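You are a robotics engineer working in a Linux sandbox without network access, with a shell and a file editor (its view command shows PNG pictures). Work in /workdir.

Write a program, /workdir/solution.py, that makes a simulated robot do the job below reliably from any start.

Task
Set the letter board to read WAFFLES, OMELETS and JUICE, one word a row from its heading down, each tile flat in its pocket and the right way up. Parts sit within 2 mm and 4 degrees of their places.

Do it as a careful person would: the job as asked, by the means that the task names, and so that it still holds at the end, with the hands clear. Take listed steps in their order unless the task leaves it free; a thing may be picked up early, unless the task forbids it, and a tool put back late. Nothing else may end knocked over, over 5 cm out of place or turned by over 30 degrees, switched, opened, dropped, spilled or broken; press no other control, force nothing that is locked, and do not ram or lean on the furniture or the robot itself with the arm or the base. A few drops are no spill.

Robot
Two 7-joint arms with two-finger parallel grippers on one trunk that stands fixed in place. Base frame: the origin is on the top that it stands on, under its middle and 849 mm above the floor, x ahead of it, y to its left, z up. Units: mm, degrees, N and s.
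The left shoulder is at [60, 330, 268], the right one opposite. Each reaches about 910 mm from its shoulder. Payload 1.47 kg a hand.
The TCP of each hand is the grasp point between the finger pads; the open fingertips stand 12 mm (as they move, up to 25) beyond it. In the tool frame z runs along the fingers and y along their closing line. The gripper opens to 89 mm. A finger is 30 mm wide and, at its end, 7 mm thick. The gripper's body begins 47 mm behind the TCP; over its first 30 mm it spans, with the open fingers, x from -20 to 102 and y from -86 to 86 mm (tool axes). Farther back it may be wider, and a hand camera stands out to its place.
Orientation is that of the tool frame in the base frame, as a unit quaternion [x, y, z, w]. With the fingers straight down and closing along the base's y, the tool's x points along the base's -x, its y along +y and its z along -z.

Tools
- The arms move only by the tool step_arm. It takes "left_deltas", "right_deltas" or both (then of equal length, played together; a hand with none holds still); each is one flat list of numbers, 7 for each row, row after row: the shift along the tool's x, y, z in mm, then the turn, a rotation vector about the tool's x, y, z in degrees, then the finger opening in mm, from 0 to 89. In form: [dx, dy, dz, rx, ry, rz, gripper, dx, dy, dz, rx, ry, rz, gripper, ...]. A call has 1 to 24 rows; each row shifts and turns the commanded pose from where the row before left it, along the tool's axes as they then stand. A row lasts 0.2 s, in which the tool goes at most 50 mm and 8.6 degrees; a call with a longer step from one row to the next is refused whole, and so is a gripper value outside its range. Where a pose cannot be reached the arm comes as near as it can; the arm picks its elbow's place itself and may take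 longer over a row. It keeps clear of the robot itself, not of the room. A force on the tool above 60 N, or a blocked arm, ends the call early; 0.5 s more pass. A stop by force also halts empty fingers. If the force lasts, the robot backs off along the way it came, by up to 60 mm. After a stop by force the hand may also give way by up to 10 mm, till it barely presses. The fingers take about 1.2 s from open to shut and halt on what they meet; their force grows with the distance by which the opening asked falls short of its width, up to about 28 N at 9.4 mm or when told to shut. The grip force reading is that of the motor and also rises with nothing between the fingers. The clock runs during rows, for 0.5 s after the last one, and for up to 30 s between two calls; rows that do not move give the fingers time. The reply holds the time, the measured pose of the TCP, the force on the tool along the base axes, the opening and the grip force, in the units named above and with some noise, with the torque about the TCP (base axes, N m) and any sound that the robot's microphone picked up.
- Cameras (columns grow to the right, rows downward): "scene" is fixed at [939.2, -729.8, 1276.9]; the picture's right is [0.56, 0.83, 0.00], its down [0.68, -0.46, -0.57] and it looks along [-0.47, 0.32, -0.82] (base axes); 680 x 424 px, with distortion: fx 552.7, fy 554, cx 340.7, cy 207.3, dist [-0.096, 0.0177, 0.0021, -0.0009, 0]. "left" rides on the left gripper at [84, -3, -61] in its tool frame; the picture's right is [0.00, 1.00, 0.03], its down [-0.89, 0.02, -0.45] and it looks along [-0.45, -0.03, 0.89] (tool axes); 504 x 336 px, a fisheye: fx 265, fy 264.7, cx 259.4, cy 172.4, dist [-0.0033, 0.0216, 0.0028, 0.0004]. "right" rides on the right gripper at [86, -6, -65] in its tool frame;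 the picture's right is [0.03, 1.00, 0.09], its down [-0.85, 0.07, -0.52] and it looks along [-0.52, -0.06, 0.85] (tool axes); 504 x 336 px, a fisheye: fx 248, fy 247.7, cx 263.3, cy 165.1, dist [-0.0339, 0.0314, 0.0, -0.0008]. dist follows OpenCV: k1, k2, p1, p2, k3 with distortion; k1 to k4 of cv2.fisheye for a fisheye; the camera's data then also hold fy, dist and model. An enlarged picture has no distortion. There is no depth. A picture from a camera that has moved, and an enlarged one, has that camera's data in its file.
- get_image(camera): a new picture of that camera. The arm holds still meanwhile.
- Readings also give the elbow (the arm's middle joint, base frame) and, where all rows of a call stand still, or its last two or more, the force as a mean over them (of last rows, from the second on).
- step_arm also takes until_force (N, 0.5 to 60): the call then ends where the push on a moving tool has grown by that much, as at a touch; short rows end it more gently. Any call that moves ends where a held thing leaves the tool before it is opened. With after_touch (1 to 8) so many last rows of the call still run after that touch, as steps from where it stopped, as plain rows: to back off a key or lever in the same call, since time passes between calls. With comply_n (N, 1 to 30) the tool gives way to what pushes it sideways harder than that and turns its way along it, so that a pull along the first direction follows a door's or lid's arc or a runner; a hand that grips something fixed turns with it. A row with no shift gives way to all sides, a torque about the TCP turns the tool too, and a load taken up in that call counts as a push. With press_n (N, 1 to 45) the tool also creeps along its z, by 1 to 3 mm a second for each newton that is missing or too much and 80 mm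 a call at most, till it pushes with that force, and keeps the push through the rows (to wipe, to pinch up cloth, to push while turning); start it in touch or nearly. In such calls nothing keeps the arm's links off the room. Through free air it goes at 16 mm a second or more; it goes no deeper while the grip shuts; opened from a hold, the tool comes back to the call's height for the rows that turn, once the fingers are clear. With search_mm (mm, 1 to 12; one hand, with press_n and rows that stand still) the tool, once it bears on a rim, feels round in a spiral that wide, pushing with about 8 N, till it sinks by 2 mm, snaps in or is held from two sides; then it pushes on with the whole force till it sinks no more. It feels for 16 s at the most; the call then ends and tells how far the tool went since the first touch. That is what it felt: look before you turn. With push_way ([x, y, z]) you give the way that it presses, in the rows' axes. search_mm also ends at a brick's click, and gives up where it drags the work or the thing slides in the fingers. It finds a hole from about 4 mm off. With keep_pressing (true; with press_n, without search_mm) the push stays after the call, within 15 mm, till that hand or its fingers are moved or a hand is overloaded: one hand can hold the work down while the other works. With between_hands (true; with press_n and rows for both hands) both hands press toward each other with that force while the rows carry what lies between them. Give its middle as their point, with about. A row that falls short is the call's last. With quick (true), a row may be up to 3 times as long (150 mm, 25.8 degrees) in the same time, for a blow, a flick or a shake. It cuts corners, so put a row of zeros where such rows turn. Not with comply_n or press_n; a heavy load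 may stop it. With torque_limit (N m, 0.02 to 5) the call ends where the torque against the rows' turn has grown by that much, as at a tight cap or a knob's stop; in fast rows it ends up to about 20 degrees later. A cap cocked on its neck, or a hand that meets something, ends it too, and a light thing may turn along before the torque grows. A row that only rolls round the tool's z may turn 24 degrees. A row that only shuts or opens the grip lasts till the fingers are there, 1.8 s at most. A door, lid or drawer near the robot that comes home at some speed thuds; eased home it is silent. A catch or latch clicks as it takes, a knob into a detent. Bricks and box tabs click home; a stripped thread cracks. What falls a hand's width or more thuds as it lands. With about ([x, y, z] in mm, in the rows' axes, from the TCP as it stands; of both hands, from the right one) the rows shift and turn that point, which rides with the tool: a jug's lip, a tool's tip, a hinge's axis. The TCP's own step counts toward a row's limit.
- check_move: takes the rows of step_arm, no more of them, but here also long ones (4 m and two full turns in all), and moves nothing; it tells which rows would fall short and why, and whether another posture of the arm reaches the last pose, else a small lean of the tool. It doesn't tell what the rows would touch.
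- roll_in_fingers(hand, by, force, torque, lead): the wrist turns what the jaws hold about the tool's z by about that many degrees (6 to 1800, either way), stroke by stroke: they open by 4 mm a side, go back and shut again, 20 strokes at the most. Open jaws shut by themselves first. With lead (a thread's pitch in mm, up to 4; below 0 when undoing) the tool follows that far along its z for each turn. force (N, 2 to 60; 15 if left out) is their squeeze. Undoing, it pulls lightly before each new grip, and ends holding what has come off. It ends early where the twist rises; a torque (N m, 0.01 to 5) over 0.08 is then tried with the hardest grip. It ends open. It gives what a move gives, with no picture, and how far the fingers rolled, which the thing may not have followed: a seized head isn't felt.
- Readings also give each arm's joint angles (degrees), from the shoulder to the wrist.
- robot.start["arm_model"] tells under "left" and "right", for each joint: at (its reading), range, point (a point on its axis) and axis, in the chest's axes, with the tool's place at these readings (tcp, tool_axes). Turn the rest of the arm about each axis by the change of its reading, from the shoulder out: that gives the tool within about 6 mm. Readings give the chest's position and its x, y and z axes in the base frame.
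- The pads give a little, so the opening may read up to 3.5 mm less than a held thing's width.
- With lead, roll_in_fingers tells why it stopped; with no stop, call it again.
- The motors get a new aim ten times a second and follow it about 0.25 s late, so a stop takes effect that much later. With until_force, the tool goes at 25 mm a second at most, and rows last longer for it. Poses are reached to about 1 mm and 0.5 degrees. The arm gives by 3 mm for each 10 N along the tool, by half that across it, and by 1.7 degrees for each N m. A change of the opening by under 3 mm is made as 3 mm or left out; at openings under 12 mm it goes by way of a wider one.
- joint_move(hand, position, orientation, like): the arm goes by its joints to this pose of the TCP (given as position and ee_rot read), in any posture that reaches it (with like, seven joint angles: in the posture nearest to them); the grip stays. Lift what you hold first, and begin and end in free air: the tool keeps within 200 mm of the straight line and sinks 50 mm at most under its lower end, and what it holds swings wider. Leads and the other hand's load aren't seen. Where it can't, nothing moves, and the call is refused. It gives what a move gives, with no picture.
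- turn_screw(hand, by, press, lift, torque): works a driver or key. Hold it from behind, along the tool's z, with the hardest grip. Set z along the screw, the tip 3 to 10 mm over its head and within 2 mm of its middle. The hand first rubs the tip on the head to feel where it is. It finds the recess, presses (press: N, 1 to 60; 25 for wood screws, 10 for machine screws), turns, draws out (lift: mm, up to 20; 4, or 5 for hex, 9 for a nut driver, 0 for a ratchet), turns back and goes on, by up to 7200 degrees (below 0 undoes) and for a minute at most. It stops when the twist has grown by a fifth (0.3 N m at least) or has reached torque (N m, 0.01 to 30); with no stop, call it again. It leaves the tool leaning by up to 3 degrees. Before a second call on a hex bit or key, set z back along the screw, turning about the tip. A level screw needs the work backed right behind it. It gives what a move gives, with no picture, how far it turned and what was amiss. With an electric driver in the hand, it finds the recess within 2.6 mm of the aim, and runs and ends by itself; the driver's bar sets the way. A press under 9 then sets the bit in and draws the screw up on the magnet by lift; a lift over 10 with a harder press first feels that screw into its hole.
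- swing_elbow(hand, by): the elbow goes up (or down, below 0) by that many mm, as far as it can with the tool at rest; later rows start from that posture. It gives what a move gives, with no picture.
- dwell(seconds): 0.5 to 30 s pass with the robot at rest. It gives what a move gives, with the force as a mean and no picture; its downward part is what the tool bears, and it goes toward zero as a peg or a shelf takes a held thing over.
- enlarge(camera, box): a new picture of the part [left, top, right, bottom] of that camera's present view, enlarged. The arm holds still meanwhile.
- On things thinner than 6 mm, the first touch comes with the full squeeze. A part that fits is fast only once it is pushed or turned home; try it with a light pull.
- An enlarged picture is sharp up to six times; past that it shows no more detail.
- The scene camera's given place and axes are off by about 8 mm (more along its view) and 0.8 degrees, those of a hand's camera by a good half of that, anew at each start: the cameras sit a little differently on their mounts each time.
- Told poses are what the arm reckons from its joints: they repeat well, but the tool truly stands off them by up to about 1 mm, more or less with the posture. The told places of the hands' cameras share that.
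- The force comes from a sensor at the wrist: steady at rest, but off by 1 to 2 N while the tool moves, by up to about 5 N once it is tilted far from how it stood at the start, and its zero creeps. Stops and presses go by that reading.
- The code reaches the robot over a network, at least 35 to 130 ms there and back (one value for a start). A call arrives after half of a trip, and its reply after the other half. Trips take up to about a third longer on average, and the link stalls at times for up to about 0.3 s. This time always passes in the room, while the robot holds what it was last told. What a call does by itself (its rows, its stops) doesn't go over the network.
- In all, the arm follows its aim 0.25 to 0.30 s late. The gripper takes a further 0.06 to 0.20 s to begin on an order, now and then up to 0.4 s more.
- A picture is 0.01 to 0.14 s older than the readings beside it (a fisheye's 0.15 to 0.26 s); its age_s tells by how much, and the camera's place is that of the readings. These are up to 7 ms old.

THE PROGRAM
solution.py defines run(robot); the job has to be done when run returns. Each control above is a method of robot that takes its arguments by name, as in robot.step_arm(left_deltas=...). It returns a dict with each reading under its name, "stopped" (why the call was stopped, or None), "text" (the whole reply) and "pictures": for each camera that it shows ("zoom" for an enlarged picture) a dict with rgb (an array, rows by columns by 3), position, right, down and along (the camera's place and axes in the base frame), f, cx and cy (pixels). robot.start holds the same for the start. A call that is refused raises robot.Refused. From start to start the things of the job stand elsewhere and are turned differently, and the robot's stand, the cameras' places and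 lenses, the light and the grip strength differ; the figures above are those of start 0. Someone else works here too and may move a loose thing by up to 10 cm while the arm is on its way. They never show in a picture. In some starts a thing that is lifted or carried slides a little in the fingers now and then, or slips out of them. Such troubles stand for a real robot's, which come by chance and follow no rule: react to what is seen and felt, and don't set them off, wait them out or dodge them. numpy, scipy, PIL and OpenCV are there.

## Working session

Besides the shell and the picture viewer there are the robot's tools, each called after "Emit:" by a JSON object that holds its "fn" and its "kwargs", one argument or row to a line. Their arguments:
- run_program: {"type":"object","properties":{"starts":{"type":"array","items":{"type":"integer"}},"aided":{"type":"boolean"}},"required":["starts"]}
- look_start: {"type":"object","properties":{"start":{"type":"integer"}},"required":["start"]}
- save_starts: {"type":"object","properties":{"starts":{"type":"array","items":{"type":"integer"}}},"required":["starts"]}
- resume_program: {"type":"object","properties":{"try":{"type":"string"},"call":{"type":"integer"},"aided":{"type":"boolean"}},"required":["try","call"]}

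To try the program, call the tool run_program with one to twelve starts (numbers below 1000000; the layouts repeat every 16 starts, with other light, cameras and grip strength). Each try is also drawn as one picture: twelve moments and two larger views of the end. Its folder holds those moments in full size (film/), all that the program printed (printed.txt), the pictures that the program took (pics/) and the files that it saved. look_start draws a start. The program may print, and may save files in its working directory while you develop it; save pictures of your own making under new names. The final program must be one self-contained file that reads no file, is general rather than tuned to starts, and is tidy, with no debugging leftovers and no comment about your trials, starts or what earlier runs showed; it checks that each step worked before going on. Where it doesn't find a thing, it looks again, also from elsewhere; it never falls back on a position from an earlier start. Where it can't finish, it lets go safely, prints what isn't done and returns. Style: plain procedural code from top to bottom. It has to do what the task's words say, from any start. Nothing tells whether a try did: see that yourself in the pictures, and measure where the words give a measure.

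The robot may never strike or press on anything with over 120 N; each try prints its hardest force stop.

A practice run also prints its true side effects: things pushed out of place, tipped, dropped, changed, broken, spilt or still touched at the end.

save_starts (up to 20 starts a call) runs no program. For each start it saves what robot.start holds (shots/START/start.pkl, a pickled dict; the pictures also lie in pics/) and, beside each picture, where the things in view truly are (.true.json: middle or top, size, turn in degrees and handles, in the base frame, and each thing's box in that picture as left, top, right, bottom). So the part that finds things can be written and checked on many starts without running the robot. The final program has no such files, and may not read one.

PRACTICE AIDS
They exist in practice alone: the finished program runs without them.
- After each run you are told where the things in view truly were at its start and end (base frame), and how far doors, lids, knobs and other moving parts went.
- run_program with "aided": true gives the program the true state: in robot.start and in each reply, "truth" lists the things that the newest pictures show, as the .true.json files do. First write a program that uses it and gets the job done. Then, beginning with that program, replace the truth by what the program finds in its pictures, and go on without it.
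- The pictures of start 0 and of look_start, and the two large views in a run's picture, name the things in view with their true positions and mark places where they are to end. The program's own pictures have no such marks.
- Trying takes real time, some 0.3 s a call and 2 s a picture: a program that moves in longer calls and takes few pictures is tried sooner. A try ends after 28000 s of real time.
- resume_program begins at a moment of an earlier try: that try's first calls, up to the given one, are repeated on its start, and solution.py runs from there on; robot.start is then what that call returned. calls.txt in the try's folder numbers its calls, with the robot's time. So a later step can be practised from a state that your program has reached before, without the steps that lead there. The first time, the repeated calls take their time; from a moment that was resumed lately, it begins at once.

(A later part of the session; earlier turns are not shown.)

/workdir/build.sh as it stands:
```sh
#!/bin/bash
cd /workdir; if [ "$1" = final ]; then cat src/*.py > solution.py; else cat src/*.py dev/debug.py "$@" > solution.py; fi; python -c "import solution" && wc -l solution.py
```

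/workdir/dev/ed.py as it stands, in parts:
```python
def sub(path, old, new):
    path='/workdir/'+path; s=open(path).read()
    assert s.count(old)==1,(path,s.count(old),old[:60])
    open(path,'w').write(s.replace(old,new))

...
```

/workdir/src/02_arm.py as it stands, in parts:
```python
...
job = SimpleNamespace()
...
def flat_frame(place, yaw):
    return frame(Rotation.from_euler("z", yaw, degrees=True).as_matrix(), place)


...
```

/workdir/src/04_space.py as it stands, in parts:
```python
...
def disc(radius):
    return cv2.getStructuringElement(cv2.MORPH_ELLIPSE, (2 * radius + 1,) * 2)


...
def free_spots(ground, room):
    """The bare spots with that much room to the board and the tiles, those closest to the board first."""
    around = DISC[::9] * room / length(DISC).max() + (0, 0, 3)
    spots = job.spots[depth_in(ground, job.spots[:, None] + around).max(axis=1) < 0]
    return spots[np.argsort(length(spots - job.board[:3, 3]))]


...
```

```bash
cd /workdir; cat src/04_space.py
```

```text
# ---------------------------------------------------------------- what is in the way
# A relief holds the height of whatever stands on each cell of the work area.

def corners_of(pose, size):
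    return carried(pose, np.insert(rectangle(size), 2, 0, axis=1))


def flat_relief(height, cell):
    return np.full(np.round((WORK_HIGH - WORK_LOW) / cell).astype(int), height, np.float32)


def cells_of(relief, points):
    spots = np.round((points[..., :2] - WORK_LOW) / (WORK_HIGH - WORK_LOW) * relief.shape).astype(np.int32)
    return np.clip(spots, 0, np.array(relief.shape, np.int32) - 1)


def stamp(relief, points, height):
    """Writes a height over the convex hull of the points."""
    cv2.fillConvexPoly(relief, cv2.convexHull(np.ascontiguousarray(cells_of(relief, points)[:, ::-1])), float(height))


def depth_in(relief, points):
    """How far the points lie under the relief's surface."""
    spots = cells_of(relief, points)
    return relief[spots[..., 0], spots[..., 1]] - points[..., 2]


def disc(radius):
    return cv2.getStructuringElement(cv2.MORPH_ELLIPSE, (2 * radius + 1,) * 2)


def ground_relief(without=None):
    """The relief of the table, the board and the tiles, with a small margin round each."""
    ground = flat_relief(job.table, 1.0)
    stamp(ground, corners_of(job.board, BOARD * job.scale + 4), job.board[2, 3] - 1.5)
    poses = [pocket_frame(index, job.board) for index in job.seated]
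    poses += [tile.pose for tile in job.tiles if tile is not without]
    for pose in sorted(poses, key=lambda pose: pose[2, 3]):
        corners = corners_of(pose, TILE * job.scale + 3)
        stamp(ground, corners, corners[:, 2].max())
    return ground


def judge_table(views, places, work):
    """Lays the views flat on the table and tells where each shows bare table (below 0) or something else (above 0).

    Returns these verdicts with their cameras' places, the extent of the table's top, and where that is bare.
    """
    around = cv2.dilate(work, disc(16)) > cv2.dilate(work, disc(5))
    eyes, looks, glaring = [], [], []
    for view in views:
        flat = sample(view.rgb, project(view, places.reshape(*work.shape, 3)))
        shades = np.log(cv2.GaussianBlur(flat + np.float32(10), (0, 0), 0.7))
        tints = np.dstack([shades[..., ::2] - shades[..., 1:2], shades[..., 1]])
        shown = ~hidden(view, places, finger_boxes(view)).reshape(work.shape)
        shown = cv2.morphologyEx(shown.astype(np.uint8), cv2.MORPH_OPEN, disc(12)) > 0
        if np.sum(shown & around) > 500:
            eyes.append(eye_of(view)[:3, 3])
            looks.append(np.ma.array(tints - np.median(tints[shown & around], axis=0), mask=np.dstack([~shown] * 3)))
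            glaring.append(cv2.dilate(cv2.erode(shades.max(axis=2), disc(2)), disc(5)) > np.log(225))
    looks = np.ma.stack(looks)
    shown = ~looks.mask[..., 0]
    bare = shown & (length(looks.data / [0.075, 0.06, 0.9]) < 1)
    # Patches of sunlight glare, and lie at the same place in every view.
    steady = shown & (length((looks - np.ma.median(looks, axis=0)).data / [0.07, 0.05, 0.25]) < 1)
    sunlit = steady & ~bare & glaring & (2 * steady.sum(axis=0) > shown.sum(axis=0))
    mostly_bare = (2 * bare.sum(axis=0) > shown.sum(axis=0)).astype(np.uint8)
    _, patches = cv2.connectedComponents(cv2.morphologyEx(mostly_bare, cv2.MORPH_OPEN, disc(2)))
    free = np.isin(patches, patches[around]) & (patches > 0) | (cv2.dilate(work, disc(4)) > 0)
    top = np.zeros_like(work)
    stamp(top, places[free.ravel()], 1)
    top = cv2.erode(top, disc(3))
    verdicts = (shown & ~bare & ~sunlit) * (top > cv2.dilate(work, disc(2))) - 2.5 * bare - 1.5 * sunlit
    return list(zip(eyes, verdicts.astype(np.float32))), top, free


def map_table(views, board):
    """Maps the other things on the table by carving away all space through which bare table is seen.

    Also lists the bare spots where a tile can be put down. board is the board's frame in these views.
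    """
    cell = 4.0
    places = lattice(*(np.arange(low, high, cell) for low, high in zip(WORK_LOW, WORK_HIGH)), [job.table])
    work = flat_relief(0, cell)
    for pose, size in [(board, BOARD), *((tile.pose, TILE) for tile in job.tiles)]:
        stamp(work, corners_of(pose, size * job.scale), 1)
    verdicts, top, free = judge_table(views, places, work)
    robot_gaps = robot_gap(places[:, None]).reshape(work.shape)
    suspect = (top > cv2.dilate(work, disc(4))) & (robot_gaps > 90)
    standing, heights = np.zeros(work.shape, bool), flat_relief(0, cell)
    for height in np.arange(20, TALLEST, 10):
        votes = flat_relief(0, cell)
        for eye, verdict in verdicts:
            ratio = (eye[2] - job.table) / max(eye[2] - job.table - height, 1)
            column, row = (1 - ratio) * (eye[1::-1] - WORK_LOW[::-1]) / cell
            votes += cv2.warpAffine(verdict, np.array([[ratio, 0, column], [0, ratio, row]]), work.shape[::-1],
                                    flags=cv2.INTER_LINEAR | cv2.WARP_INVERSE_MAP)
        standing = suspect & (standing & (votes >= 0) | (votes >= 2) & (height <= 60))
        heights[standing] = min(1.1 * height + 20, TALLEST)
    heights = cv2.dilate(heights, disc(5)) * (1 - cv2.dilate(work, disc(7)))
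    job.obstacles = heights + np.float32(job.table)
    roomy = cv2.erode(free.astype(np.uint8), disc(9)) & cv2.erode(top, disc(10))
    roomy &= (cv2.dilate(heights, disc(12)) < 50) & (robot_gaps > 100)
    job.spots = places.reshape(*work.shape, 3)[::5, ::5][roomy[::5, ::5] > 0]


def free_spots(ground, room):
    """The bare spots with that much room to the board and the tiles, those closest to the board first."""
    around = DISC[::9] * room / length(DISC).max() + (0, 0, 3)
    spots = job.spots[depth_in(ground, job.spots[:, None] + around).max(axis=1) < 0]
    return spots[np.argsort(length(spots - job.board[:3, 3]))]


# Points on the gripper's links, camera bracket, plug box, body and wrist, in the tool frame.
HAND_BODY = np.vstack([lattice([-20, 0, 20], np.linspace(-82, 82, 8), [-47, -77]),
                       lattice([42, 64, 86, 106], [-20, 0, 20], [-48, -90]),
                       lattice([-62, -42], [-12, 12], [-47, -105]),
                       lattice([-42, 0, 42], [-60, -20, 20, 60], [-77, -150]),
                       lattice([-32, 0, 32], [-32, 0, 32], [-195, -240, -290])])


def hand_points(opening, reach):
    section = ((0, reach), (7, reach), (8.5, reach - 10), (11, reach - 20), (20, -15), (40, -32))
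    fingers = [(x, side * (opening / 2 + out), z) for x in np.linspace(-15, 15, 5) for side in (-1, 1) for out, z in section]
    return np.vstack([fingers, HAND_BODY])


def points_at(stances, points):
    return points @ np.swapaxes(tool_turns(stances), -1, -2) + stances[..., None, :3]


def robot_gap(points):
    """The least distance of each set of points from the arms' pedestals and from the mast between them."""
    pedestal = np.interp(points[..., 2], [0, 3, 20, 28, 150, 200], [65, 58, 58, 52, 52, 98])
    mast = np.interp(points[..., 2], [45, 55, 110, 130], [46, 14, 14, 6])
    gaps = [length(points[..., :2] - shoulder[:2]) - pedestal for shoulder in job.shoulder.values()]
    return np.min([*gaps, length(points[..., :2]) - mast], axis=(0, -1))


def hindrance(points, ground):
    """A cost for each set of points that grows as it runs into the ground, other things or the robot."""
    return (150 * np.sqrt(np.sum(depth_in(ground, points) > 0, axis=-1))
            + 25 * np.sqrt(np.sum(depth_in(job.obstacles, points) > 0, axis=-1))
            + 0.5 * np.maximum(22 - robot_gap(points), 0) ** 2)


def strain(hand, stances):
    """A cost for stances at which the arm is stretched or folded too far, or its wrist is wound up."""
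    along = tool_turns(stances)[..., 2]
    wrist = stances[..., :3] - WRIST_BEHIND * along
    ahead = np.sum((wrist - job.shoulder[hand]) * along, axis=-1)
    span = np.hypot(ahead, length(wrist - job.shoulder[hand] - ahead[..., None] * along) - WRIST_ASIDE)
    twist = np.abs(stances[..., 3] - bearing(hand, wrist))
    return 8 * np.abs(span - np.clip(span, *WRIST_SPAN)) + 3 * np.maximum(twist - 155, 0)


# ---------------------------------------------------------------- travelling

def routes(hand, goal, opening):
    """Ways to a stance that lead over or round everything known, the easiest first."""
    start = job.aim[hand]
    if length((goal - start)[:3]) < 30 and length((goal - start)[3:]) < 20:
        return [[start, at_height(goal, max(start[2], goal[2])), goal]]
    points = hand_points(opening, finger_reach(0))
    if job.load and job.load.hand == hand:
        underside = lattice(*(np.linspace(-0.5, 0.5, 3) * side for side in TILE * job.scale), [-job.thick])
        points = np.vstack([points, carried(job.load.pose, underside)])
    detours = lattice(*[np.linspace(-210, 210, 7)] * 2, [0, 0.5, 1])
    bends = start + (goal - start) * detours[:, 2:]
    bends[:, :3] = (start + goal)[:3] / 2 + detours * [1, 1, 0]
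    sloping = np.concatenate([np.linspace(start, bends, 12, endpoint=False, axis=1),
                              np.linspace(bends, goal, 13, axis=1)], axis=1)
    paths = np.concatenate([sloping, sloping])
    paths[:len(sloping), :, 2] = max(start[2], goal[2])
    heights = paths[..., 2].mean(axis=1)      # an empty hand keeps high, while a tile is carried low
    swept = points_at(paths.reshape(-1, 6), points).reshape(*paths.shape[:2], -1, 3)
    lifts = np.maximum(depth_in(ground_relief(), swept), depth_in(job.obstacles, swept)).max(axis=2) + HEADROOM
    lifts = ndimage.maximum_filter1d(np.maximum(lifts, 0), 7, axis=1)[:, ::3]
    paths, swept = paths[:, ::3], swept[:, ::3]
    paths[..., 2] += lifts
    swept[..., 2] += lifts[..., None]
    costs = (length(np.diff(paths[..., :3], axis=1)).sum(axis=1) + 2 * lifts.max(axis=1)
             + strain(hand, paths.reshape(-1, 6)).reshape(lifts.shape).sum(axis=1)
             + 0.2 * np.sum(np.maximum(40 - robot_gap(swept), 0) ** 2, axis=1)
             + 20 * np.tile(np.abs(detours[:, 2] - 0.5), 2) + (2 if job.load else -2) * heights)
    return [[*paths[index], goal] for index in np.argsort(costs)[[0, 2, 5, 10, 18, 30]]]


def follow(hand, route, opening):
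    """Goes up, across and down along a route. Tells why it didn't arrive, or None if it did."""
    stopped = move(hand, route[0]) if route[0][2] > job.aim[hand][2] + 1 else None
    stopped = stopped or move(hand, *route[1:-1], opening=opening, stride=25 if job.load else 45, rests=0)
    return stopped or move(hand, route[-1], stride=30, rests=2)


def travel(hand, goal, opening=None):
    """Takes the hand to a stance by a clear way, and tells whether it got there."""
    opening = job.opening[hand] if opening is None else opening
    for route in routes(hand, goal, opening):
        if can_follow(hand, route, opening):
            return not follow(hand, route, opening)
    return False


def rise(hand):
    """Takes the hand up to the clear height, drawing it in or out to where the arm is at ease."""
    now = job.aim[hand]
    if now[2] < HIGH - 5:
        radius = length(now[:2] - job.shoulder[hand][:2])
        top = polar_stance(hand, SIDE[hand] * bearing(hand, now), np.clip(radius, 330, 600), HIGH)
        top[3] = now[3]
        move(hand, top)


def park(hand):
    """Puts the hand high on its own side, with the elbow up and the wrist untwisted."""
    rest = polar_stance(hand, 35, 400, HIGH + 60)
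    if length(job.aim[hand] - rest) < 5:
        return
    if job.aim[hand][2] < HIGH - 5 and not travel(hand, rest):
        rise(hand)
    try:
        command("joint_move", hand=hand, position=rest[:3].tolist(), like=[-35, -25, 0, 114, 0, 91, 0],
                orientation=Rotation.from_matrix(tool_turns(rest)).as_quat().tolist())
        job.aim[hand] = rest if length(stance_now(hand) - rest) < 3 else stance_now(hand)
    except job.robot.Refused:
        travel(hand, rest)


def elbow_lean(hand):
    """How far the elbow stands aside from the upright plane through the shoulder and the wrist."""
    wrist = carried(measured(hand), (0, 0, -WRIST_BEHIND))
    return abs(within(flat_frame(job.shoulder[hand], bearing(hand, wrist)), job.reading[hand + "_elbow"])[1])


def mend_posture(hand):
    """Swings a sagging elbow up again, and sets an arm anew whose shoulder or wrist has turned over."""
    if elbow_lean(hand) > 60:
        with contextlib.suppress(job.robot.Refused):
            command("swing_elbow", hand=hand, by=200)
        job.aim[hand] = stance_now(hand)
    if elbow_lean(hand) > 130 or np.abs(job.reading[hand + "_joint angles"])[[2, 4]].max() > 110:
        park(hand)


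def take_turn(hand):
    """Gets the other hand out of the way."""
    park("left" if hand == "right" else "right")
    job.hand = hand
```

```bash
cd /workdir; cat src/05_finding.py
```

```text
# ---------------------------------------------------------------- finding things

# Stances for looking over the table, as (degrees outward, distance from the shoulder, pitch).
OUTLOOKS = ((65, 280, 0), (25, 480, 40), (5, 400, 0), (-10, 520, 35), (-35, 500, 35), (-50, 280, 0))
# Stances for calibrating a camera, as (shift along the rows, height over the board, twist).
CALIBRATION = ((0, 260, 0), (-50, 200, -120), (40, 110, -100), (0, 90, 0), (-40, 110, 100), (50, 200, 120))


def distance_to(hand, place):
    return length(np.asarray(place)[..., :2] - job.shoulder[hand][:2])


def board_hand():
    return min(job.calibrated or SIDE, key=lambda hand: distance_to(hand, job.board[:3, 3]))


def overhead(hand, place, height):
    """An upright stance over a place, or as near to that as the arm is at ease."""
    nearest, farthest = (np.interp(height, [100, HIGH], limits) for limits in ([195, 280], [690, 560]))
    return polar_stance(hand, SIDE[hand] * bearing(hand, place), np.clip(distance_to(hand, place), nearest, farthest), height)


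def outlooks(near=None):
    """Takes a hand to one stance for looking over the table after another, and yields that hand.

    When something is sought near a place, the looks begin there and come from new angles each time.
    """
    stances = [(hand, polar_stance(hand, outward, radius, HIGH, pitch)) for hand in SIDE for outward, radius, pitch in OUTLOOKS]
    if near is not None:
        stances.sort(key=lambda pair: (pair[0] != job.hand, length(pair[1][:2] - near[:2])))
        stances = [(job.hand, overhead(job.hand, near, height)) for height in (190, HIGH)] + stances
        stances = [(hand, stance + job.chance.uniform(-1, 1, 6) * [20, 20, 0, 30, 0, 0]) for hand, stance in stances]
    for hand, stance in stances:
        take_turn(hand)
        if travel(hand, stance, NARROW):
            yield hand


def refit_board(view, span, spread):
    """Renews the board's frame from a view, and tells whether it is still about where it was."""
    boxes = [tile_box(tile.pose, 2) for tile in job.tiles]
    if job.load:
        boxes.append(tile_box(measured(job.load.hand) @ job.load.pose, 2))
    fit = fit_board(view, job.board, job.scale, span, spread, boxes)
    if fit.share > 0.55:
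        job.board = flat_frame(fit.pose[:3, 3], yaw_of(fit.pose))
    return fit.share > 0.55


def sight_board(hand, around, span=0):
    """Measures the board in a wide look round a frame, from where the hand is."""
    size = 2.2 * (measured(hand)[2, 3] - job.board[2, 3] + 55)
    return refit_board(close_up(hand, corners_of(around, (size, size))), span, [3, 3, 2, 0.3, 0.3, 1])


def seek_board():
    """Finds roughly where the board has gone."""
    for hand in outlooks(job.board[:3, 3]):
        fit = spot_board(snapshot(hand), job.board[2, 3], job.scale)
        if fit:
            turn = wrap(yaw_of(fit.pose) - yaw_of(job.board))
            if len(job.seated) > len(POCKETS) / 2:      # too few pockets show to tell the way round
                turn = wrap(2 * turn) / 2
            job.board = flat_frame((*fit.pose[:2, 3], job.board[2, 3]), yaw_of(job.board) + turn)
            return


def find_board():
    """Measures the board from above, after seeking it if it has been moved."""
    for _ in range(4):
        hand = board_hand()
        take_turn(hand)
        if travel(hand, overhead(hand, job.board[:3, 3], 190), NARROW) and sight_board(hand, job.board, span=14):
            job.board_moved = False
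            return
        seek_board()
    raise RuntimeError("the board is no longer to be seen")


def feel(hand, place, yaw):
    """The height of the surface at a place, by a light touch of the fingertips from above, or None."""
    heading = bearing(hand, place)
    stance = np.array([*place, heading + wrap(2 * (yaw - heading)) / 2, 0, 0])
    if move(hand, raised(stance, 70), raised(stance, 45), opening=NARROW):
        return None
    touched = move(hand, raised(stance, 8), stride=2, until_force=4)
    height = measured(hand)[2, 3] - finger_reach(NARROW)
    move(hand, raised(stance, 100), rests=2)
    return height if touched else None


def calibrate(hand):
    """Finds the camera's mount and the board's frame and scale, by several looks and a touch. Tells if it could."""
    take_turn(hand)
    middle, height, fits = overhead(hand, job.board[:3, 3], HIGH), job.board[2, 3], []
    if not travel(hand, middle, NARROW):
        return False
    for along, above, twist in CALIBRATION:
        move(hand, at_height(middle, height + above) + [*job.board[:2, 0] * along, 0, twist, 0, 0], rests=3)
        box = np.tile(job.lens[hand].rgb.shape[1::-1], 2) * [0.26, 0.03, 0.74, 0.75]
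        fit = fit_board(enlarged(hand, box), job.board, job.scale, 18, [10, 10, 15, 1, 1, 3])
        if fit.share > 0.5:
            fits.append(fit)
            if solve_mount(hand, fits, height, 10) > 3:
                return False
        elif not fits:
            return False
    if len(fits) < len(CALIBRATION) - 1:
        return False
    height = feel(hand, job.board[:3, 3], yaw_of(job.board) + 45)
    return height is not None and sight_board(hand, job.board) and solve_mount(hand, fits, height, 0.1) < 3


def calibrate_hands():
    for hand in sorted(SIDE, key=lambda hand: -distance_to(hand, job.board[:3, 3])):
        for _ in range(3):
            if distance_to(hand, job.board[:3, 3]) > 690:
                break
            before = job.mount[hand], job.board, job.scale
            if calibrate(hand):
                job.calibrated.append(hand)
                break
            job.mount[hand], job.board, job.scale = before
            seek_board()
    if not job.calibrated:
        raise RuntimeError("the board could not be measured")


def measure_thickness():
    """Touches the table near the board: the panel's height over it tells how thick the tiles are."""
    ground, points = ground_relief(), hand_points(NARROW, finger_reach(NARROW))
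    for room, hand in itertools.product((55, 32), job.calibrated[::-1]):
        stances = [overhead(hand, spot, spot[2] + 30) for spot in free_spots(ground, room) if 220 < distance_to(hand, spot) < 650]
        for stance in [stance for stance in stances if hindrance(points_at(stance, points), ground) == 0][:24:8]:
            take_turn(hand)
            height = feel(hand, (*stance[:2], job.table), stance[3]) if travel(hand, raised(stance, 60), NARROW) else None
            if height is not None and 9.5 < (job.board[2, 3] - height) / PANEL_HEIGHT < 19.5:
                job.table, job.thick = height, (job.board[2, 3] - height) / PANEL_HEIGHT
                return
    raise RuntimeError("the table's height could not be felt")


def sits_in(tile, index):
    """Whether a closely seen tile is the right one for a pocket and lies flat and upright in it."""
    offset = np.linalg.inv(pocket_frame(index, job.board)) @ tile.pose
    turn = wrap(2 * yaw_of(offset)) / 2 if tile.letter in REVERSIBLE else yaw_of(offset)
    return (tile.letter == POCKETS[index][0] and length(offset[:2, 3]) < 3 and abs(turn) < 4
            and offset[2, 3] < 0.65 * POCKET_DEPTH * job.thick and tilt_of(offset) < 2.5)


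def forget(tiles):
    job.tiles = [tile for tile in job.tiles if all(tile is not other for other in tiles)]


def notice(view, height):
    """Takes the tiles that a picture shows into the records. Returns the pockets that it shows to be rightly filled."""
    filled = set()
    for tile in read_tiles(view, height):
        def apart(pose):
            return length(on_level(view, project(view, tile.pose[:3, 3]), pose[2, 3]) - pose[:3, 3])

        close = tile.zoom > CLOSE_ZOOM and tile.match > 0.93
        tile.trust = 2 if close else tile.match + 0.1 * (view.camera in job.calibrated)
        index = min(range(len(POCKETS)), key=lambda index: apart(pocket_frame(index, job.board)))
        earlier = [other for other in job.tiles if apart(other.pose) < 24 * job.scale or apart(other.pose) < 45
                   and other.letter == tile.letter and abs(wrap(yaw_of(other.pose) - yaw_of(tile.pose))) < 6
                   and min(tile.trust, other.trust) < 1]
        if close and sits_in(tile, index):
            filled.add(index)
            forget(earlier)
        elif index in job.seated and apart(pocket_frame(index, job.board)) < (8 if tile.trust > 1 else 25) and (
                tile.letter == POCKETS[index][0] or tile.match < 0.95):
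            continue
        elif all(tile.trust >= other.trust for other in earlier):
            if tilt_of(tile.pose) < 4 or not close:
                tile.pose = flat_frame(tile.pose[:3, 3], yaw_of(tile.pose))
            forget(earlier)
            job.tiles.append(tile)
    job.seated |= filled
    return filled


def open_pockets(letter):
    return [index for index, pocket in enumerate(POCKETS) if pocket[0] == letter and index not in job.seated]


def missing_letters():
    """The letters that are still wanted more often than they are known to lie about."""
    return "".join(letter * (len(open_pockets(letter)) - sum(tile.letter == letter for tile in job.tiles)) for letter in INK)


def seek_tiles():
    """Looks for the missing tiles, first where one was last missed."""
    for hand in outlooks(job.missed_at):
        for view in sweep(hand):
            for height in (job.table + job.thick, job.board[2, 3] + job.thick):
                notice(view, height)
        if not missing_letters():
            return


def look_at(hand, tile):
    """Renews a tile's record from a close look. Returns the new record, or None if the tile isn't loose there."""
    forget([tile])
    place = job.missed_at = tile.pose[:3, 3]
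    view = close_up(hand, corners_of(tile.pose, (95, 95)))
    for change in (0, 1, -1, 2):
        notice(view, place[2] + change * job.thick)
        found = [other for other in job.tiles if other.letter == tile.letter and length(other.pose[:2, 3] - place[:2]) < 27]
        if found:
            return found[-1]
    return None


def inspect(hand, index, size):
    """Looks closely at a pocket, which stays on record as filled only if it is seen to be."""
    job.seated.discard(index)
    pocket = pocket_frame(index, job.board)
    job.missed_at = pocket[:3, 3]
    filled = notice(close_up(hand, corners_of(pocket, (size, size))), pocket[2, 3])
    job.board_moved |= index not in filled
    return filled


def check_board():
    """Looks over the finished board again, and tells whether every tile still sits rightly."""
    find_board()
    hand, unchecked = board_hand(), set(job.seated)
    while unchecked:
        index = min(unchecked, key=lambda index: length(np.subtract(POCKETS[index][1:], (0, -16))))
        if travel(hand, overhead(hand, pocket_frame(index, job.board)[:3, 3], job.board[2, 3] + 85), NARROW):
            unchecked -= inspect(hand, index, 130)
        unchecked.discard(index)
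    return len(job.seated) == len(POCKETS)


def survey():
    """Looks over the table, calibrates the hands' cameras on the board, and records the tiles and what is in the way."""
    for attempt in range(3):
        wide, zoomed = [], []
        for hand in outlooks(job.missed_at if attempt else None):
            wide.append(snapshot(hand))
            zoomed += sweep(hand)
        fits = [fit for fit in (spot_board(view, job.board[2, 3]) for view in wide) if fit]
        if fits:
            break
    else:
        raise RuntimeError("the board is not to be seen")
    first = max(fits, key=lambda fit: fit.share * zoom_at(fit.view, fit.pose[:3, 3]))
    job.board, job.scale = first.pose, first.scale
    job.thick *= job.scale
    calibrate_hands()
    job.table = job.board[2, 3] - PANEL_HEIGHT * job.thick
    for view in zoomed:
        notice(view, job.table + job.thick)
    map_table(wide, (spot_board(first.view, job.board[2, 3], job.scale) or first).pose)
    measure_thickness()
```

```bash
cd /workdir; cat src/06_handling.py src/07_job.py; cat dev/debug.py dev/exp_blank.py
```

```text
# ---------------------------------------------------------------- choosing a grip

REGRIP_COST = 130     # of putting a tile down to take it anew, in the units of the other costs


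def list_grips():
    """All ways to hold a tile, in its frame: by its ends, sides or corners, leaning, off centre, deep or shallow."""
    width, height = TILE * job.scale
    slant = np.degrees(np.arctan2(width, height))
    across = np.hypot(width, height)
    # Heading, width between the fingers, length of the gripped sides and cost of each way to close on a tile.
    ways = ((0, height, width, 0), (90, width, height, 40), (slant, across, 8, 90), (-slant, across, 8, 90))
    shallow, deep = (1 - POCKET_DEPTH) * job.thick, job.thick - 2
    grips = []
    for (heading, span, side, cost), half_turn, pitch, shift, depth, play in itertools.product(
            ways, (0, 180), (0, 15, -15, 30, -30, 45, 58), (0, 4, -4, 8, -8, 12, -12, 16, -16), (shallow, deep), (13, 6)):
        turn, reach = tool_turns((0, 0, 0, heading + half_turn, pitch, 0)), finger_reach(span)
        pad = lattice(np.arange(-15, 16), [0], reach - np.arange(20)) @ turn.T
        contact = turn @ (-15 * np.clip(pitch / 40, -1, 1), 0, reach)
        place = carried(flat_frame((0, 0, 0), heading), (shift, 0, -depth)) - (*contact[:2], pad[:, 2].min())
        area = np.sum(((pad + place)[:, 2] < 0) & (length((pad + place)[:, :2]) < side / 2))
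        if area > 35 and (depth == deep or side > 10 and 0 <= pitch <= 30 and area > 70):
            tool = frame(turn, place)
            grips.append(SimpleNamespace(
                tool=tool, width=span, opening=span + play, seats=depth == shallow,
                points=carried(tool, hand_points(span + play, reach)).astype(np.float32),
                cost=cost + 1.2 * abs(pitch) + 1.5 * abs(shift) + 2500 / area + 3 * (13 - play)))
    return sorted(grips, key=lambda grip: grip.cost)


def rate_grips(tile, grips):
    """Plans for taking a tile with either hand and any of the grips, each with its cost and, if it fits, a pocket."""
    ground = ground_relief(without=tile)
    tools, points = np.array([grip.tool for grip in grips]), np.array([grip.points for grip in grips])
    seats = np.array([grip.seats for grip in grips])
    taking = np.array([grip.cost for grip in grips]) + hindrance(carried(tile.pose, points), ground)
    for setback in job.setbacks:
        offsets = np.linalg.inv(setback) @ tile.pose @ tools
        alike = np.trace(offsets[:, :3, :3], axis1=1, axis2=2) > 2.85
        taking += (length(offsets[:, :3, 3]) < 45) * (40 + 70 * alike)
    underside = lattice(*(np.linspace(-0.5, 0.5, 4) * side for side in TILE * job.scale), [0.3 * job.thick])
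    pockets = {index: pocket_frame(index, job.board) for index in open_pockets(tile.letter)}
    placing = {index: hindrance(carried(pocket, points[seats]), ground)
               + 1000 * (depth_in(ground, carried(pocket, underside * [1, 1, -1])).max() > 0)
               for index, pocket in pockets.items()}
    plans = []
    for hand in SIDE:
        stances = stance_of(hand, tile.pose @ tools)
        onward = np.full((1 + len(pockets), len(grips)), np.inf)
        onward[0] = REGRIP_COST + 150 * (hand not in job.calibrated)
        if hand in job.calibrated:
            for row, index in enumerate(pockets, 1):
                onward[row, seats] = placing[index] + 3 * strain(hand, stance_of(hand, pockets[index] @ tools[seats]))
        way = stances - job.aim[hand]
        costs = taking + strain(hand, stances) + onward.min(axis=0) + 0.04 * (length(way[:, :3]) + length(way[:, 3:]))
        plans += [SimpleNamespace(hand=hand, grip=grip, stance=stance, cost=cost, pocket=[None, *pockets][choice])
                  for grip, stance, cost, choice in zip(grips, stances, costs, onward.argmin(axis=0))]
    return plans


def next_tile(tiles):
    """The tile to deal with first: one that lies on something else, or else the one that is easiest to take."""
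    def urgency(tile):
        ease = min(plan.cost for plan in rate_grips(tile, job.grips[:60]))
        return ease - 30 * max(tile.pose[2, 3] - job.table - job.thick - 4, 0)

    return min(tiles, key=urgency)


def backed_off(stance, height=55.0):
    """A stance on the line along which the hand goes down to a tile, and up again."""
    way = (0, 0, 8) - 3 * tool_turns(stance)[:, 2]
    return stance + np.append(way * height / way[2], [0, 0, 0])


def approach(tile, all_the_way):
    """Brings a hand over a tile, for the best grip that the arm can get to, or over. Returns that plan, or None."""
    plans = rate_grips(tile, job.grips)
    for _ in range(70):
        plan = min(plans, key=lambda plan: plan.cost)
        hand, opening = plan.hand, plan.grip.opening
        take_turn(hand)
        for route in routes(hand, backed_off(plan.stance), opening)[::3]:
            if can_follow(hand, route + [plan.stance] * all_the_way, opening):
                if not follow(hand, route, opening):
                    return plan
                break
        for other in plans:
            other.cost += 20 * (other.hand == hand and length((other.stance - plan.stance)[3:]) < 1)
        plan.cost = np.inf
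    job.setbacks.append(tile.pose)
    park(job.hand)
    return None


# ---------------------------------------------------------------- taking and placing a tile

def holding():
    """Whether the fingers still hold their tile. A lost one will be sought where the hand is."""
    if job.load and job.reading[job.load.hand + "_gripper_width"] < job.load.width - 6:
        job.missed_at, job.load = measured(job.load.hand)[:3, 3], None
    return job.load is not None


def pick_up(tile):
    """Looks at a tile closely, grips it and lifts it. Returns the plan that was followed, or None."""
    first = approach(tile, all_the_way=False)
    tile = first and look_at(first.hand, tile)
    plan = tile and approach(tile, all_the_way=True)
    if not plan:
        return None
    hand, grip = plan.hand, plan.grip
    if hand != first.hand or length(plan.stance - first.stance) > 20:
        again = look_at(hand, tile)
        if not again or length(again.pose[:2, 3] - tile.pose[:2, 3]) > 2.5:
            job.setbacks.append(tool_frame(first.stance))
            return None
        tile = again
    if move(hand, plan.stance, stride=4, until_force=6):
        move(hand, raised(job.aim[hand], 1.5))
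    deep_enough = stance_now(hand)[2] < plan.stance[2] + 4.5
    if not deep_enough or abs(set_fingers(hand, grip.width - 10) - grip.width) > 4:
        job.setbacks.append(tool_frame(plan.stance))
        set_fingers(hand, grip.opening)
        move(hand, backed_off(plan.stance), stride=15, rests=2)
        look_at(hand, tile)
        return None
    forget([tile])
    job.load = SimpleNamespace(hand=hand, letter=tile.letter, pose=np.linalg.inv(grip.tool), width=grip.width,
                               opening=grip.opening)
    move(hand, backed_off(plan.stance, job.thick + 6), stride=8)
    return plan if holding() else None


def measure_load(view):
    """Sees how the tile sits in the fingers, and tells whether that is still near enough to how it was taken."""
    expected = measured(job.load.hand) @ job.load.pose
    for tile in read_tiles(view, expected[2, 3]):
        if tile.letter in REVERSIBLE and abs(wrap(yaw_of(tile.pose) - yaw_of(expected))) > 90:
            tile = fit_tile(view, brightness(view), tile.letter, tile.pose @ flat_frame((0, 0, 0), 180), CLOSE_SPREAD)
        offset = np.linalg.inv(expected) @ tile.pose
        if tile.letter == job.load.letter and length(offset[:3, 3]) < 12 and max(tilt_of(offset), abs(yaw_of(offset))) < 12:
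            job.load.pose = job.load.pose @ offset
            return True
    return False


def line_up(hand, target):
    """Brings the held tile exactly to a frame. Each move ends a little off, so the hand comes anew till it is right."""
    stance = stance_near(hand, target @ np.linalg.inv(job.load.pose))
    underside = frame(place=(0, 0, -job.thick))
    for attempt in range(8):
        aside = job.chance.choice([-1, 1], 6) * [2, 2, 0, 1, 0, 0]
        if move(hand, at_height(stance, job.aim[hand][2]) + aside) or move(hand, stance, stride=5, until_force=6):
            return False
        miss = corners_of(measured(hand) @ job.load.pose @ underside, TILE) - corners_of(target @ underside, TILE)
        if np.abs(miss @ target[:3, :2]).max() < 0.3 + 0.04 * attempt:
            break
    return True


def let_go(hand):
    set_fingers(hand, job.load.opening)
    job.load = None
    move(hand, backed_off(job.aim[hand]), stride=15, rests=2)


def seat_tile(hand, index):
    """Lowers the held tile into its pocket and lets go. Where it lands on the rim, it is measured and tried anew."""
    depth = POCKET_DEPTH * job.thick
    for shift in ((0, 0), (0, 0), (0.4, 0.4), (-0.4, -0.4), (0.4, -0.4), (-0.4, 0.4)):
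        # The tile waits a little short of the pocket, so that the camera sees both.
        pocket = pocket_frame(index, job.board)
        hover = raised(stance_of(hand, pocket @ np.linalg.inv(job.load.pose)), job.thick + HEADROOM + 1)
        hover[:3] -= 25 * job.scale * flat_frame((0, 0, 0), hover[3])[:3, 0]
        if not (travel(hand, hover) and holding()):
            return
        view = close_up(hand, np.vstack([corners_of(pose, (58, 58)) for pose in (pocket, measured(hand) @ job.load.pose)]))
        if not measure_load(view):
            return
        if not sight_board(hand, pocket):
            job.board_moved = True
            return
        refit_board(view, 0, [1, 1, 0.3, 0.02, 0.02, 0.1])
        pocket = pocket_frame(index, job.board)
        if not (line_up(hand, pocket @ frame(place=(*shift, job.thick - depth + 2))) and holding()):
            return
        seat_height = (pocket @ np.linalg.inv(job.load.pose))[2, 3]
        move(hand, at_height(job.aim[hand], seat_height - 3), stride=1.5, until_force=4)
        if not holding():
            return
        if stance_now(hand)[2] < seat_height + 0.55 * depth:
            let_go(hand)
            inspect(hand, index, 90)
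            return
        move(hand, at_height(job.aim[hand], hover[2]), stride=10)


def put_down(hand):
    """Lays the held tile on a bare spot where it is easy to take, or else on what is beneath it."""
    ground, now, to_tool = ground_relief(), job.aim[hand], np.linalg.inv(job.load.pose)
    yaw = yaw_of(measured(hand) @ job.load.pose)
    poses = np.array([flat_frame(spot + (0, 0, job.thick), yaw + turn)
                      for spot in free_spots(ground)[:500] for turn in range(20, 360, 40)]).reshape(-1, 4, 4)
    if len(poses):
        stances = stance_of(hand, poses @ to_tool)
        costs = (hindrance(points_at(raised(stances, 3), hand_points(job.load.opening, finger_reach(0))), ground)
                 + strain(hand, stances) + 0.1 * (length((stances - now)[:, :3]) + length((stances - now)[:, 3:]))
                 + np.maximum(np.abs(distance_to(board_hand(), poses[:, :3, 3]) - 430) - 180, 0))
        for choice in np.argsort(costs)[:100:10]:
            if not holding() or travel(hand, backed_off(stances[choice], job.thick + 6)):
                break
    if holding():
        over_table = (measured(hand) @ job.load.pose)[2, 3] - job.thick - job.table
        move(hand, raised(job.aim[hand], -over_table - 3), stride=3, until_force=4)
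    if holding():
        pose = measured(hand) @ job.load.pose
        job.tiles.append(SimpleNamespace(letter=job.load.letter, pose=flat_frame(pose[:3, 3], yaw_of(pose)), trust=0))
        let_go(hand)


# ---------------------------------------------------------------- the job

def begin(robot):
    job.robot, job.reading, job.chance = robot, dict(robot.start), np.random.default_rng(0)
    job.shoulder = {hand: np.add(robot.start["chest position"], robot.start["arm_model"][hand]["point"][0])
                    for hand in SIDE}
    job.aim = {hand: stance_now(hand) for hand in SIDE}
    job.opening = {hand: 89.0 for hand in SIDE}
    job.lens = {hand: as_view(hand, robot.start["pictures"][hand]) for hand in SIDE}
    job.bracket = {hand: np.linalg.inv(measured(hand)) @ job.lens[hand].told for hand in SIDE}
    job.mount = {hand: np.eye(4) for hand in SIDE}
    job.hand, job.calibrated, job.load = "left", [], None
    job.tiles, job.seated, job.setbacks = [], set(), []
    # Until the survey has measured them: a board of the usual size somewhere ahead, and tall things everywhere.
    job.scale, job.thick, job.table = 1.0, 14.0, -5.0
    job.board, job.board_moved = frame(place=(400, 0, job.table + PANEL_HEIGHT * job.thick)), False
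    job.missed_at = job.board[:3, 3]
    job.obstacles, job.spots = flat_relief(TALLEST, 4.0), np.zeros((0, 3))


def set_tiles():
    """Does whatever is most needed next, till the board is finished and checked or nothing helps."""
    job.grips, sought, fruitless = list_grips(), "", 0
    for _ in range(6 * len(POCKETS)):
        if job.board_moved:
            find_board()
        wanted = [tile for tile in job.tiles if open_pockets(tile.letter)]
        if len(job.seated) == len(POCKETS):
            job.tiles = []
            if check_board():
                return
        elif len(missing_letters()) > len(sought) or not wanted:
            seek_tiles()
            sought = missing_letters()
            fruitless += bool(sought)
            if fruitless > 4:
                raise RuntimeError(f"no tile is to be seen for {sought}")
        else:
            job.tiles = wanted
            mend_posture(job.hand)
            plan = pick_up(next_tile(wanted))
            if plan and plan.pocket is not None:
                seat_tile(plan.hand, plan.pocket)
            if holding():
                put_down(job.load.hand)
    raise RuntimeError("too many tries failed")


def run(robot):
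    begin(robot)
    try:
        for hand in SIDE:
            rise(hand)
        for hand in sorted(SIDE, key=lambda hand: -SIDE[hand] * job.aim[hand][1]):
            park(hand)
        survey()
        set_tiles()
        print("The board reads", ", ".join(WORDS))
    except (RuntimeError, robot.Refused) as trouble:
        empty = " ".join(letter for index, (letter, _, _) in enumerate(POCKETS) if index not in job.seated)
        print(f"Not finished, as {trouble}. Letters not set: {empty}")
    if holding():
        put_down(job.load.hand)
    park(job.hand)


# ======== development logging
import pickle,time,traceback
np.set_printoptions(suppress=True,linewidth=220,precision=2)
_T0=time.time(); _LOG=[]; _N={'check':0,'nope':0}
def _p(*a): print(f"[{job.reading['time']:.0f}s/{time.time()-_T0:.0f}]",*a,flush=True)
def _d(D): return np.r_[D[:3,3],Rotation.from_matrix(D[:3,:3]).as_rotvec(degrees=True)]
def _wrap(name,after,before=None):
    f=globals()[name]
    def g(*a,**k):
        c=before(*a,**k) if before else None
        r=f(*a,**k); after(r,c,*a,**k); return r
    globals()[name]=g
def _cf(r,c,*a): _N['check']+=1; _N['nope']+=not r
_wrap('can_follow',_cf)
def _mv(r,c,hand,*st,**k):
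    if r and not ('until_force' in k and 'as was asked' in r): _p('MOVE STOP',hand,r[:150],'goal',st[-1],'now',stance_now(hand),job.reading[hand+'_joint angles'],job.reading[hand+'_gripper_width'])
    if k.get('stride')==1.5: _p('  insert dz',round(stance_now(hand)[2]-st[-1][2]-3,2),'drift',(stance_now(hand)-c)[[0,1,3]],'RIM' if stance_now(hand)[2]-st[-1][2]-3>.55*POCKET_DEPTH*job.thick else '',_d(np.linalg.inv(_N['target'])@measured(hand)@job.load.pose))
    if k.get('stride')==4 and r: _p('  PICK TOUCH',stance_now(hand)-st[-1],job.reading[hand+'_ft_force'])
    _N['moves']=_N.get('moves',0)+1
_wrap('move',_mv,lambda hand,*a,**k:stance_now(hand))
_wrap('travel',lambda r,c,hand,goal,*a:r or _p('TRAVEL FAIL',hand,goal,job.aim[hand]))
_wrap('follow',lambda r,c,hand,route,op:(max(s[2] for s in route)>max(c[2],route[-1][2])+15) and _p('  lifted',hand,np.array([s[2] for s in route]).round(),'LOAD' if job.load else ''),lambda hand,*a:job.aim[hand])
_wrap('solve_mount',lambda r,c,hand,fits,h,d:_p(' mount',hand,len(fits),round(fits[-1].share,2),round(r,2),_d(job.mount[hand]),_d(job.board),round(job.scale,4)))
_wrap('calibrate',lambda r,c,hand:r or _p('CALIBRATION FAIL',hand))
_wrap('feel',lambda r,c,hand,p,y:_p(' feel',hand,p,r))
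_wrap('seek_board',lambda r,c:_p('SEEK BOARD',_d(job.board)))
_wrap('find_board',lambda r,c:_p('find board',_d(job.board)))
_wrap('seek_tiles',lambda r,c:_p('SEEK TILES',c,'->',missing_letters(),[(t.letter,_d(t.pose).round()) for t in job.tiles if t.letter in c]),lambda:missing_letters())
def _fb(r,c,*a): _N['fit']=r
_wrap('fit_board',_fb)
_wrap('refit_board',lambda r,c,v,span,sp:_p(('  board' if r else '  BOARD LOST') if sp[0]>1 else ('  pocket' if r else '  POCKET LOST'),round(_N['fit'].share,2),len(getattr(_N['fit'],'points',[])),_d(np.linalg.inv(c)@_N['fit'].pose)),lambda *a,**k:job.board)
def _sv(r,c):
    _p('survey',len(job.tiles),'missing',missing_letters(),'thick',round(job.thick,2),'table',round(job.table,2),'spots',len(job.spots),job.calibrated)
    _LOG.append(('survey',{k:v for k,v in vars(job).items() if k in('board','scale','thick','table','mount','bracket','tiles','obstacles','spots','calibrated','shoulder')})); _LOG[-1]=pickle.loads(pickle.dumps(_LOG[-1]))
_wrap('survey',_sv)
_wrap('map_table',lambda r,c,views,board:_LOG.append(('wide',views,board)))
def _ap(r,c,tile,all_the_way):
    if not r: _p('APPROACH FAIL',tile.letter,_d(tile.pose))
    elif all_the_way or _N['nope']>c: _p('take' if all_the_way else ' over',tile.letter,_d(tile.pose).round(1),r.hand,'grip',stance_of(r.hand,r.grip.tool).round(),round(r.grip.width),round(r.grip.opening),'pocket',r.pocket,'cost',round(r.cost),'nope',_N['nope']-c,np.round(job.reading[r.hand+'_joint angles']))
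_wrap('approach',_ap,lambda *a,**k:_N['nope'])
def _la(r,c,hand,tile):
    if not r: _p('TILE NOT THERE',tile.letter,_d(tile.pose))
    else: _LOG.append(('look',hand,r,measured(hand),_N['view']))
_wrap('look_at',_la)
def _cu(r,c,*a): _N['view']=r
_wrap('close_up',_cu)
_wrap('pick_up',lambda r,c,tile:r or _p('PICK FAIL',tile.letter,job.reading[job.hand+'_gripper_width']))
_wrap('measure_load',lambda r,c,v:_p('  held' if r else '  HELD BAD',_d(np.linalg.inv(c)@job.load.pose),v.opening),lambda v:job.load.pose)
def _lu(r,c,hand,target): _N['target']=target; _N['tries']=(_N['moves']-c)//2
_wrap('line_up',_lu,lambda *a:_N['moves'])
def _si(r,c,tile,index):
    if index==_N.get('index'):
        _p('  seated' if r else '  NOT SEATED',index,tile.letter,round(tile.match,3),_d(np.linalg.inv(pocket_frame(index,job.board))@tile.pose),'tries',_N.get('tries'),'side',round(wrap(job.aim[job.hand][3]-yaw_of(job.board))))
_wrap('sits_in',_si)
_wrap('inspect',lambda r,c,hand,index,size:(_N.pop('index'),index in r or _p('INSPECT FAIL',index)),lambda hand,index,size:_N.update(index=index))
_wrap('put_down',lambda r,c,hand:_p('PUT DOWN',hand,job.aim[hand]))
_wrap('holding',lambda r,c:c and not r and _p('DROPPED',c.letter,job.missed_at),lambda:job.load)
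_wrap('mend_posture',lambda r,c,hand:c[0]>60 and _p(' elbow',round(c[0]),'->',round(elbow_lean(hand)),c[1],job.reading[hand+'_elbow'],stance_now(hand)-c[2],np.round(job.reading[hand+'_joint angles']),job.reading['stopped']),lambda hand:(elbow_lean(hand),job.reading[hand+'_elbow'],stance_now(hand)))
_run=run
def run(robot):
    _LOG.append(('truth',robot.start.get('truth')))
    try: _run(robot)
    except Exception: traceback.print_exc(); print('CRASH')
    _p('end',len(job.seated),_N['check'],'checks'); pickle.dump(_LOG,open('log.pkl','wb')); print(' '*2500)
def run(robot):
    begin(robot); D=[]
    try:
        for hand in SIDE: rise(hand)
        for hand in sorted(SIDE, key=lambda hand: -SIDE[hand] * job.aim[hand][1]): park(hand)
        survey(); job.grips=list_grips(); rng=np.random.default_rng(int(abs(job.board[0,3])*10))
        places=[]
        for k in range(15):
            mend_posture(job.hand)
            plan=pick_up(next_tile(job.tiles))
            if not plan: continue
            hand=plan.hand
            if k<7 and plan.pocket is not None: seat_tile(hand,plan.pocket)
            elif k>=7:
                for _ in range(40):
                    sp=free_spots(ground_relief(),60)[:80]
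                    place=sp[rng.integers(len(sp))] if k<11 else carried(job.board,rng.uniform(-1,1,3)*[165,110,0]*job.scale)
                    if any(length(place[:2]-q[:2])<65 for q in places) or not 330<distance_to(hand,place)<650: continue
                    st=overhead(hand,place,place[2]+rng.uniform(65,95)); st[4]=rng.uniform(55,92); st[3]+=rng.uniform(-25,25)
                    if travel(hand,at_height(overhead(hand,job.aim[hand],150),150)) and travel(hand,st):
                        set_fingers(hand,70); job.load=None; places.append(place); move(hand,raised(st,60)); travel(hand,overhead(hand,place,170)); break
            if holding(): put_down(hand)
        _en=robot.enlarge
        def shot(hand,box):
            r=_en(camera=hand,box=[int(e) for e in box]); v=as_view(hand,r['pictures']['zoom']); D.append((v,r.get('truth'))); return v
        globals()['enlarged']=shot
        for i,place in enumerate(places):
            hand=job.calibrated[i*len(job.calibrated)//len(places)]; take_turn(hand)
            if i%2==0 and travel(hand,overhead(hand,place,(190,HIGH)[i%4==2])+[0,0,0,rng.uniform(-90,90),0,0],NARROW): sweep(hand)
            if travel(hand,overhead(hand,place,120)+[0,0,0,rng.uniform(-130,130),0,0],60): close_up(hand,corners_of(frame(place=place),(160,160)))
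    except Exception: traceback.print_exc(); print('CRASH')
    pickle.dump((D,{k:v for k,v in vars(job).items() if k in('board','scale','thick','table','mount','bracket','tiles','obstacles','spots','calibrated','shoulder','seated')}),open('blank.pkl','wb'))
    _p('end',len(job.seated),0); print(' '*2500)
```

```bash
cd /workdir/dev; cat ed.py lib.py; python - <<'E'
from ed import *
sub('../src/04_space.py','''    roomy = cv2.erode(free.astype(np.uint8), disc(9)) & cv2.erode(top, disc(10))
    roomy &= (cv2.dilate(heights, disc(12)) < 50) & (robot_gaps > 100)
    job.spots = places.reshape(*work.shape, 3)[::5, ::5][roomy[::5, ::5] > 0]
''','''    roomy = cv2.erode(free.astype(np.uint8), disc(9)) * cv2.erode(top, disc(10)) > 0
    roomy &= (cv2.dilate(heights, disc(12)) < 50) & (robot_gaps > 100)
    job.spots = places.reshape(*work.shape, 3)[::5, ::5][roomy[::5, ::5]]
''')
sub('../src/06_handling.py','''    poses = np.array([flat_frame(spot + (0, 0, job.thick), yaw + turn)
                      for spot in free_spots(ground)[:500] for turn in range(20, 360, 40)]).reshape(-1, 4, 4)
''','''    spots = next((spots for spots in (free_spots(ground, room) for room in (60, 45)) if len(spots) > 20), free_spots(ground, 32))
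    poses = np.array([flat_frame(spot + (0, 0, job.thick), yaw + turn)
                      for spot in spots[:500] for turn in range(20, 360, 40)]).reshape(-1, 4, 4)
''')
E
cd ..; ./build.sh dev/exp_blank.py; grep -v '^ *$' runs/020_start5/printed.txt | head -30 | cut -c1-200; cat dev/t22.py
```

```text
def sub(path, old, new):
    path='/workdir/'+path; s=open(path).read()
    assert s.count(old)==1,(path,s.count(old),old[:60])
    open(path,'w').write(s.replace(old,new))

def cut(path,a,b,new):
    path='/workdir/'+path; s=open(path).read(); i=s.index(a); j=s.index(b,i) if b else len(s)
    open(path,'w').write(s[:i]+new+s[j:])
import os
os.environ['OMP_NUM_THREADS']='1';os.environ['OPENBLAS_NUM_THREADS']='1'
import glob,pickle,sys,time
sys.path.insert(0,'/workdir/dev')
from mont import mont
for f in sorted(glob.glob('/workdir/src/*.py')): exec(compile(open(f).read(),f,'exec'))
np.set_printoptions(suppress=True,linewidth=200,precision=2)
RUNS={int(d.split('start')[1]):d for d in glob.glob('/workdir/runs/00[89]_start*')}
def load(n):
    T,wide,zooms,cal,br=pickle.load(open(RUNS[n]+'/log.pkl','rb'))
    for v in wide+zooms+cal: v.opening=16
    for v in wide[:3]: v.opening=89
    job.bracket=br; job.mount={c:np.eye(4) for c in('scene','left','right')}; job.thick=14.; job.seated={}; job.scale=1
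    job.shoulder={'left':np.array([60,330,268.]),'right':np.array([60,-330,268.])}
    return T,wide,zooms,cal
import json
def pic(path,camera,opening=40):
    d=json.load(open(path[:-4]+'.json')); d['rgb']=cv2.imread(path)[...,::-1]
    job.reading={camera+'_gripper_width':opening}
    return as_view(camera,d)
1565 solution.py
[74s/126]  mount left 1 0.97 0.3 [-0.   -0.   -0.   -0.26 -0.19 -0.09] [272.26 -24.86  11.     0.     0.    83.18] 0.9013
[79s/130]  mount left 2 0.99 0.22 [-5.27 -0.1  -0.98 -0.37 -0.39 -0.09] [277.18 -20.72   9.82   0.     0.    83.11] 0.9077
[81s/132]  mount left 3 0.96 0.14 [-3.83 -1.02 -1.99 -0.54 -0.77  0.37] [277.35 -20.75  10.58   0.     0.    82.54] 0.9076
[85s/136]  mount left 4 0.85 0.17 [-3.99 -0.73 -1.76 -0.45 -0.79  0.5 ] [277.44 -20.86  10.31   0.     0.    82.42] 0.9077
[89s/139]  mount left 5 0.93 0.29 [-4.27 -0.81 -1.53 -0.46 -0.72  0.43] [277.53 -20.86  10.15   0.     0.    82.51] 0.9073
[91s/141]  mount left 6 0.96 0.32 [-4.4  -1.16 -1.24 -0.49 -0.67  0.37] [277.5  -20.84   9.67   0.     0.    82.59] 0.9079
[100s/149]  feel left [277.5  -20.84   9.67] 9.728571428571428
[100s/149]   BOARD LOST 0.29 743 [-3.62  2.65  0.23  0.15  0.11 -0.05]
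[100s/149] CALIBRATION FAIL left
[106s/154]   lifted left [334. 334. 334. 334. 334. 334. 334. 334. 334. 190.] 
[106s/155] SEEK BOARD [193.27 -17.29  11.     0.     0.    83.23]
[114s/162]  mount left 1 0.98 0.32 [ 0.    0.    0.   -0.28 -0.19 -0.09] [193.48 -17.39  11.     0.     0.    83.19] 0.9014
[118s/166]  mount left 2 0.98 0.23 [-5.26 -0.25 -0.8  -0.39 -0.38 -0.09] [199.16 -14.55  10.29   0.     0.    83.12] 0.906
[120s/168]  mount left 3 0.94 0.15 [-4.26 -1.1  -2.25 -0.56 -0.69  0.31] [199.43 -14.57  10.58   0.     0.    82.64] 0.9088
[124s/172]  mount left 4 0.91 0.21 [-3.94 -0.71 -1.95 -0.44 -0.79  0.41] [199.62 -14.63   9.98   0.     0.    82.5 ] 0.9099
[128s/176]  mount left 5 0.9 0.25 [-3.96 -0.67 -2.37 -0.45 -0.8   0.43] [199.62 -14.69  10.25   0.     0.    82.49] 0.9105
[130s/178]  mount left 6 0.97 0.32 [-4.03 -0.7  -2.57 -0.48 -0.78  0.44] [199.63 -14.66  10.33   0.     0.    82.48] 0.9108
[139s/185]  feel left [199.63 -14.66  10.33] 9.128571428571426
[139s/186]   board 0.95 745 [-0.05  0.04 -0.06 -0.06 -0.01  0.04]
[139s/186]  mount left 6 0.97 0.32 [-3.99 -1.29 -1.52 -0.48 -0.78  0.44] [199.63 -14.65   9.13   0.     0.    82.48] 0.9108
[157s/201]  mount right 1 0.98 0.27 [ 0.   -0.   -0.   -0.15  0.14  0.1 ] [202.55 -11.7    9.13   0.     0.    82.96] 0.9038
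[162s/205]  mount right 2 0.94 0.26 [-2.53  1.84  4.19 -0.15  0.25  0.27] [199.51 -14.35   7.89   0.     0.    82.89] 0.9014
[164s/208]  mount right 3 0.92 0.23 [-3.2   1.99  3.17 -0.08  0.32  0.43] [199.76 -14.16   6.69   0.     0.    82.76] 0.9071
[168s/212]  mount right 4 0.96 0.2 [-3.67  1.54  2.42 -0.17  0.36  0.62] [199.97 -14.21   6.69   0.     0.    82.61] 0.9089
[172s/215]  mount right 5 0.95 0.32 [-3.58  1.43  2.51 -0.17  0.34  0.63] [199.93 -14.25   6.36   0.     0.    82.58] 0.9095
[174s/218]  mount right 6 0.99 0.38 [-3.6   1.11  3.1  -0.17  0.38  0.52] [199.89 -14.23   5.69   0.     0.    82.69] 0.9094
[181s/224]  feel right [199.89 -14.23   5.69] 8.82857142857143
[181s/225]   board 0.96 714 [-0.17 -0.14 -0.38  0.03 -0.19  0.04]
[181s/225]  mount right 6 0.99 0.39 [-3.76  2.88  0.54 -0.17  0.38  0.53] [199.89 -14.24   8.83   0.     0.    82.68] 0.9093
Traceback (most recent call last):
from lib import *
run=sys.argv[1]
L=pickle.load(open(f'/workdir/runs/{run}/log.pkl','rb'))
W=[l for l in L if l[0]=='wide'][0]
mont([v.rgb[...,::-1] for v in W[1]],4,'/workdir/dev/m.png',0.7)Traceback (most recent call last):
  File "<stdin>", line 2, in <module>
  File "/workdir/dev/ed.py", line 2, in sub
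    path='/workdir/'+path; s=open(path).read()
                             ~~~~^^^^^^
FileNotFoundError: [Errno 2] No such file or directory: '/workdir/../src/04_space.py'
```

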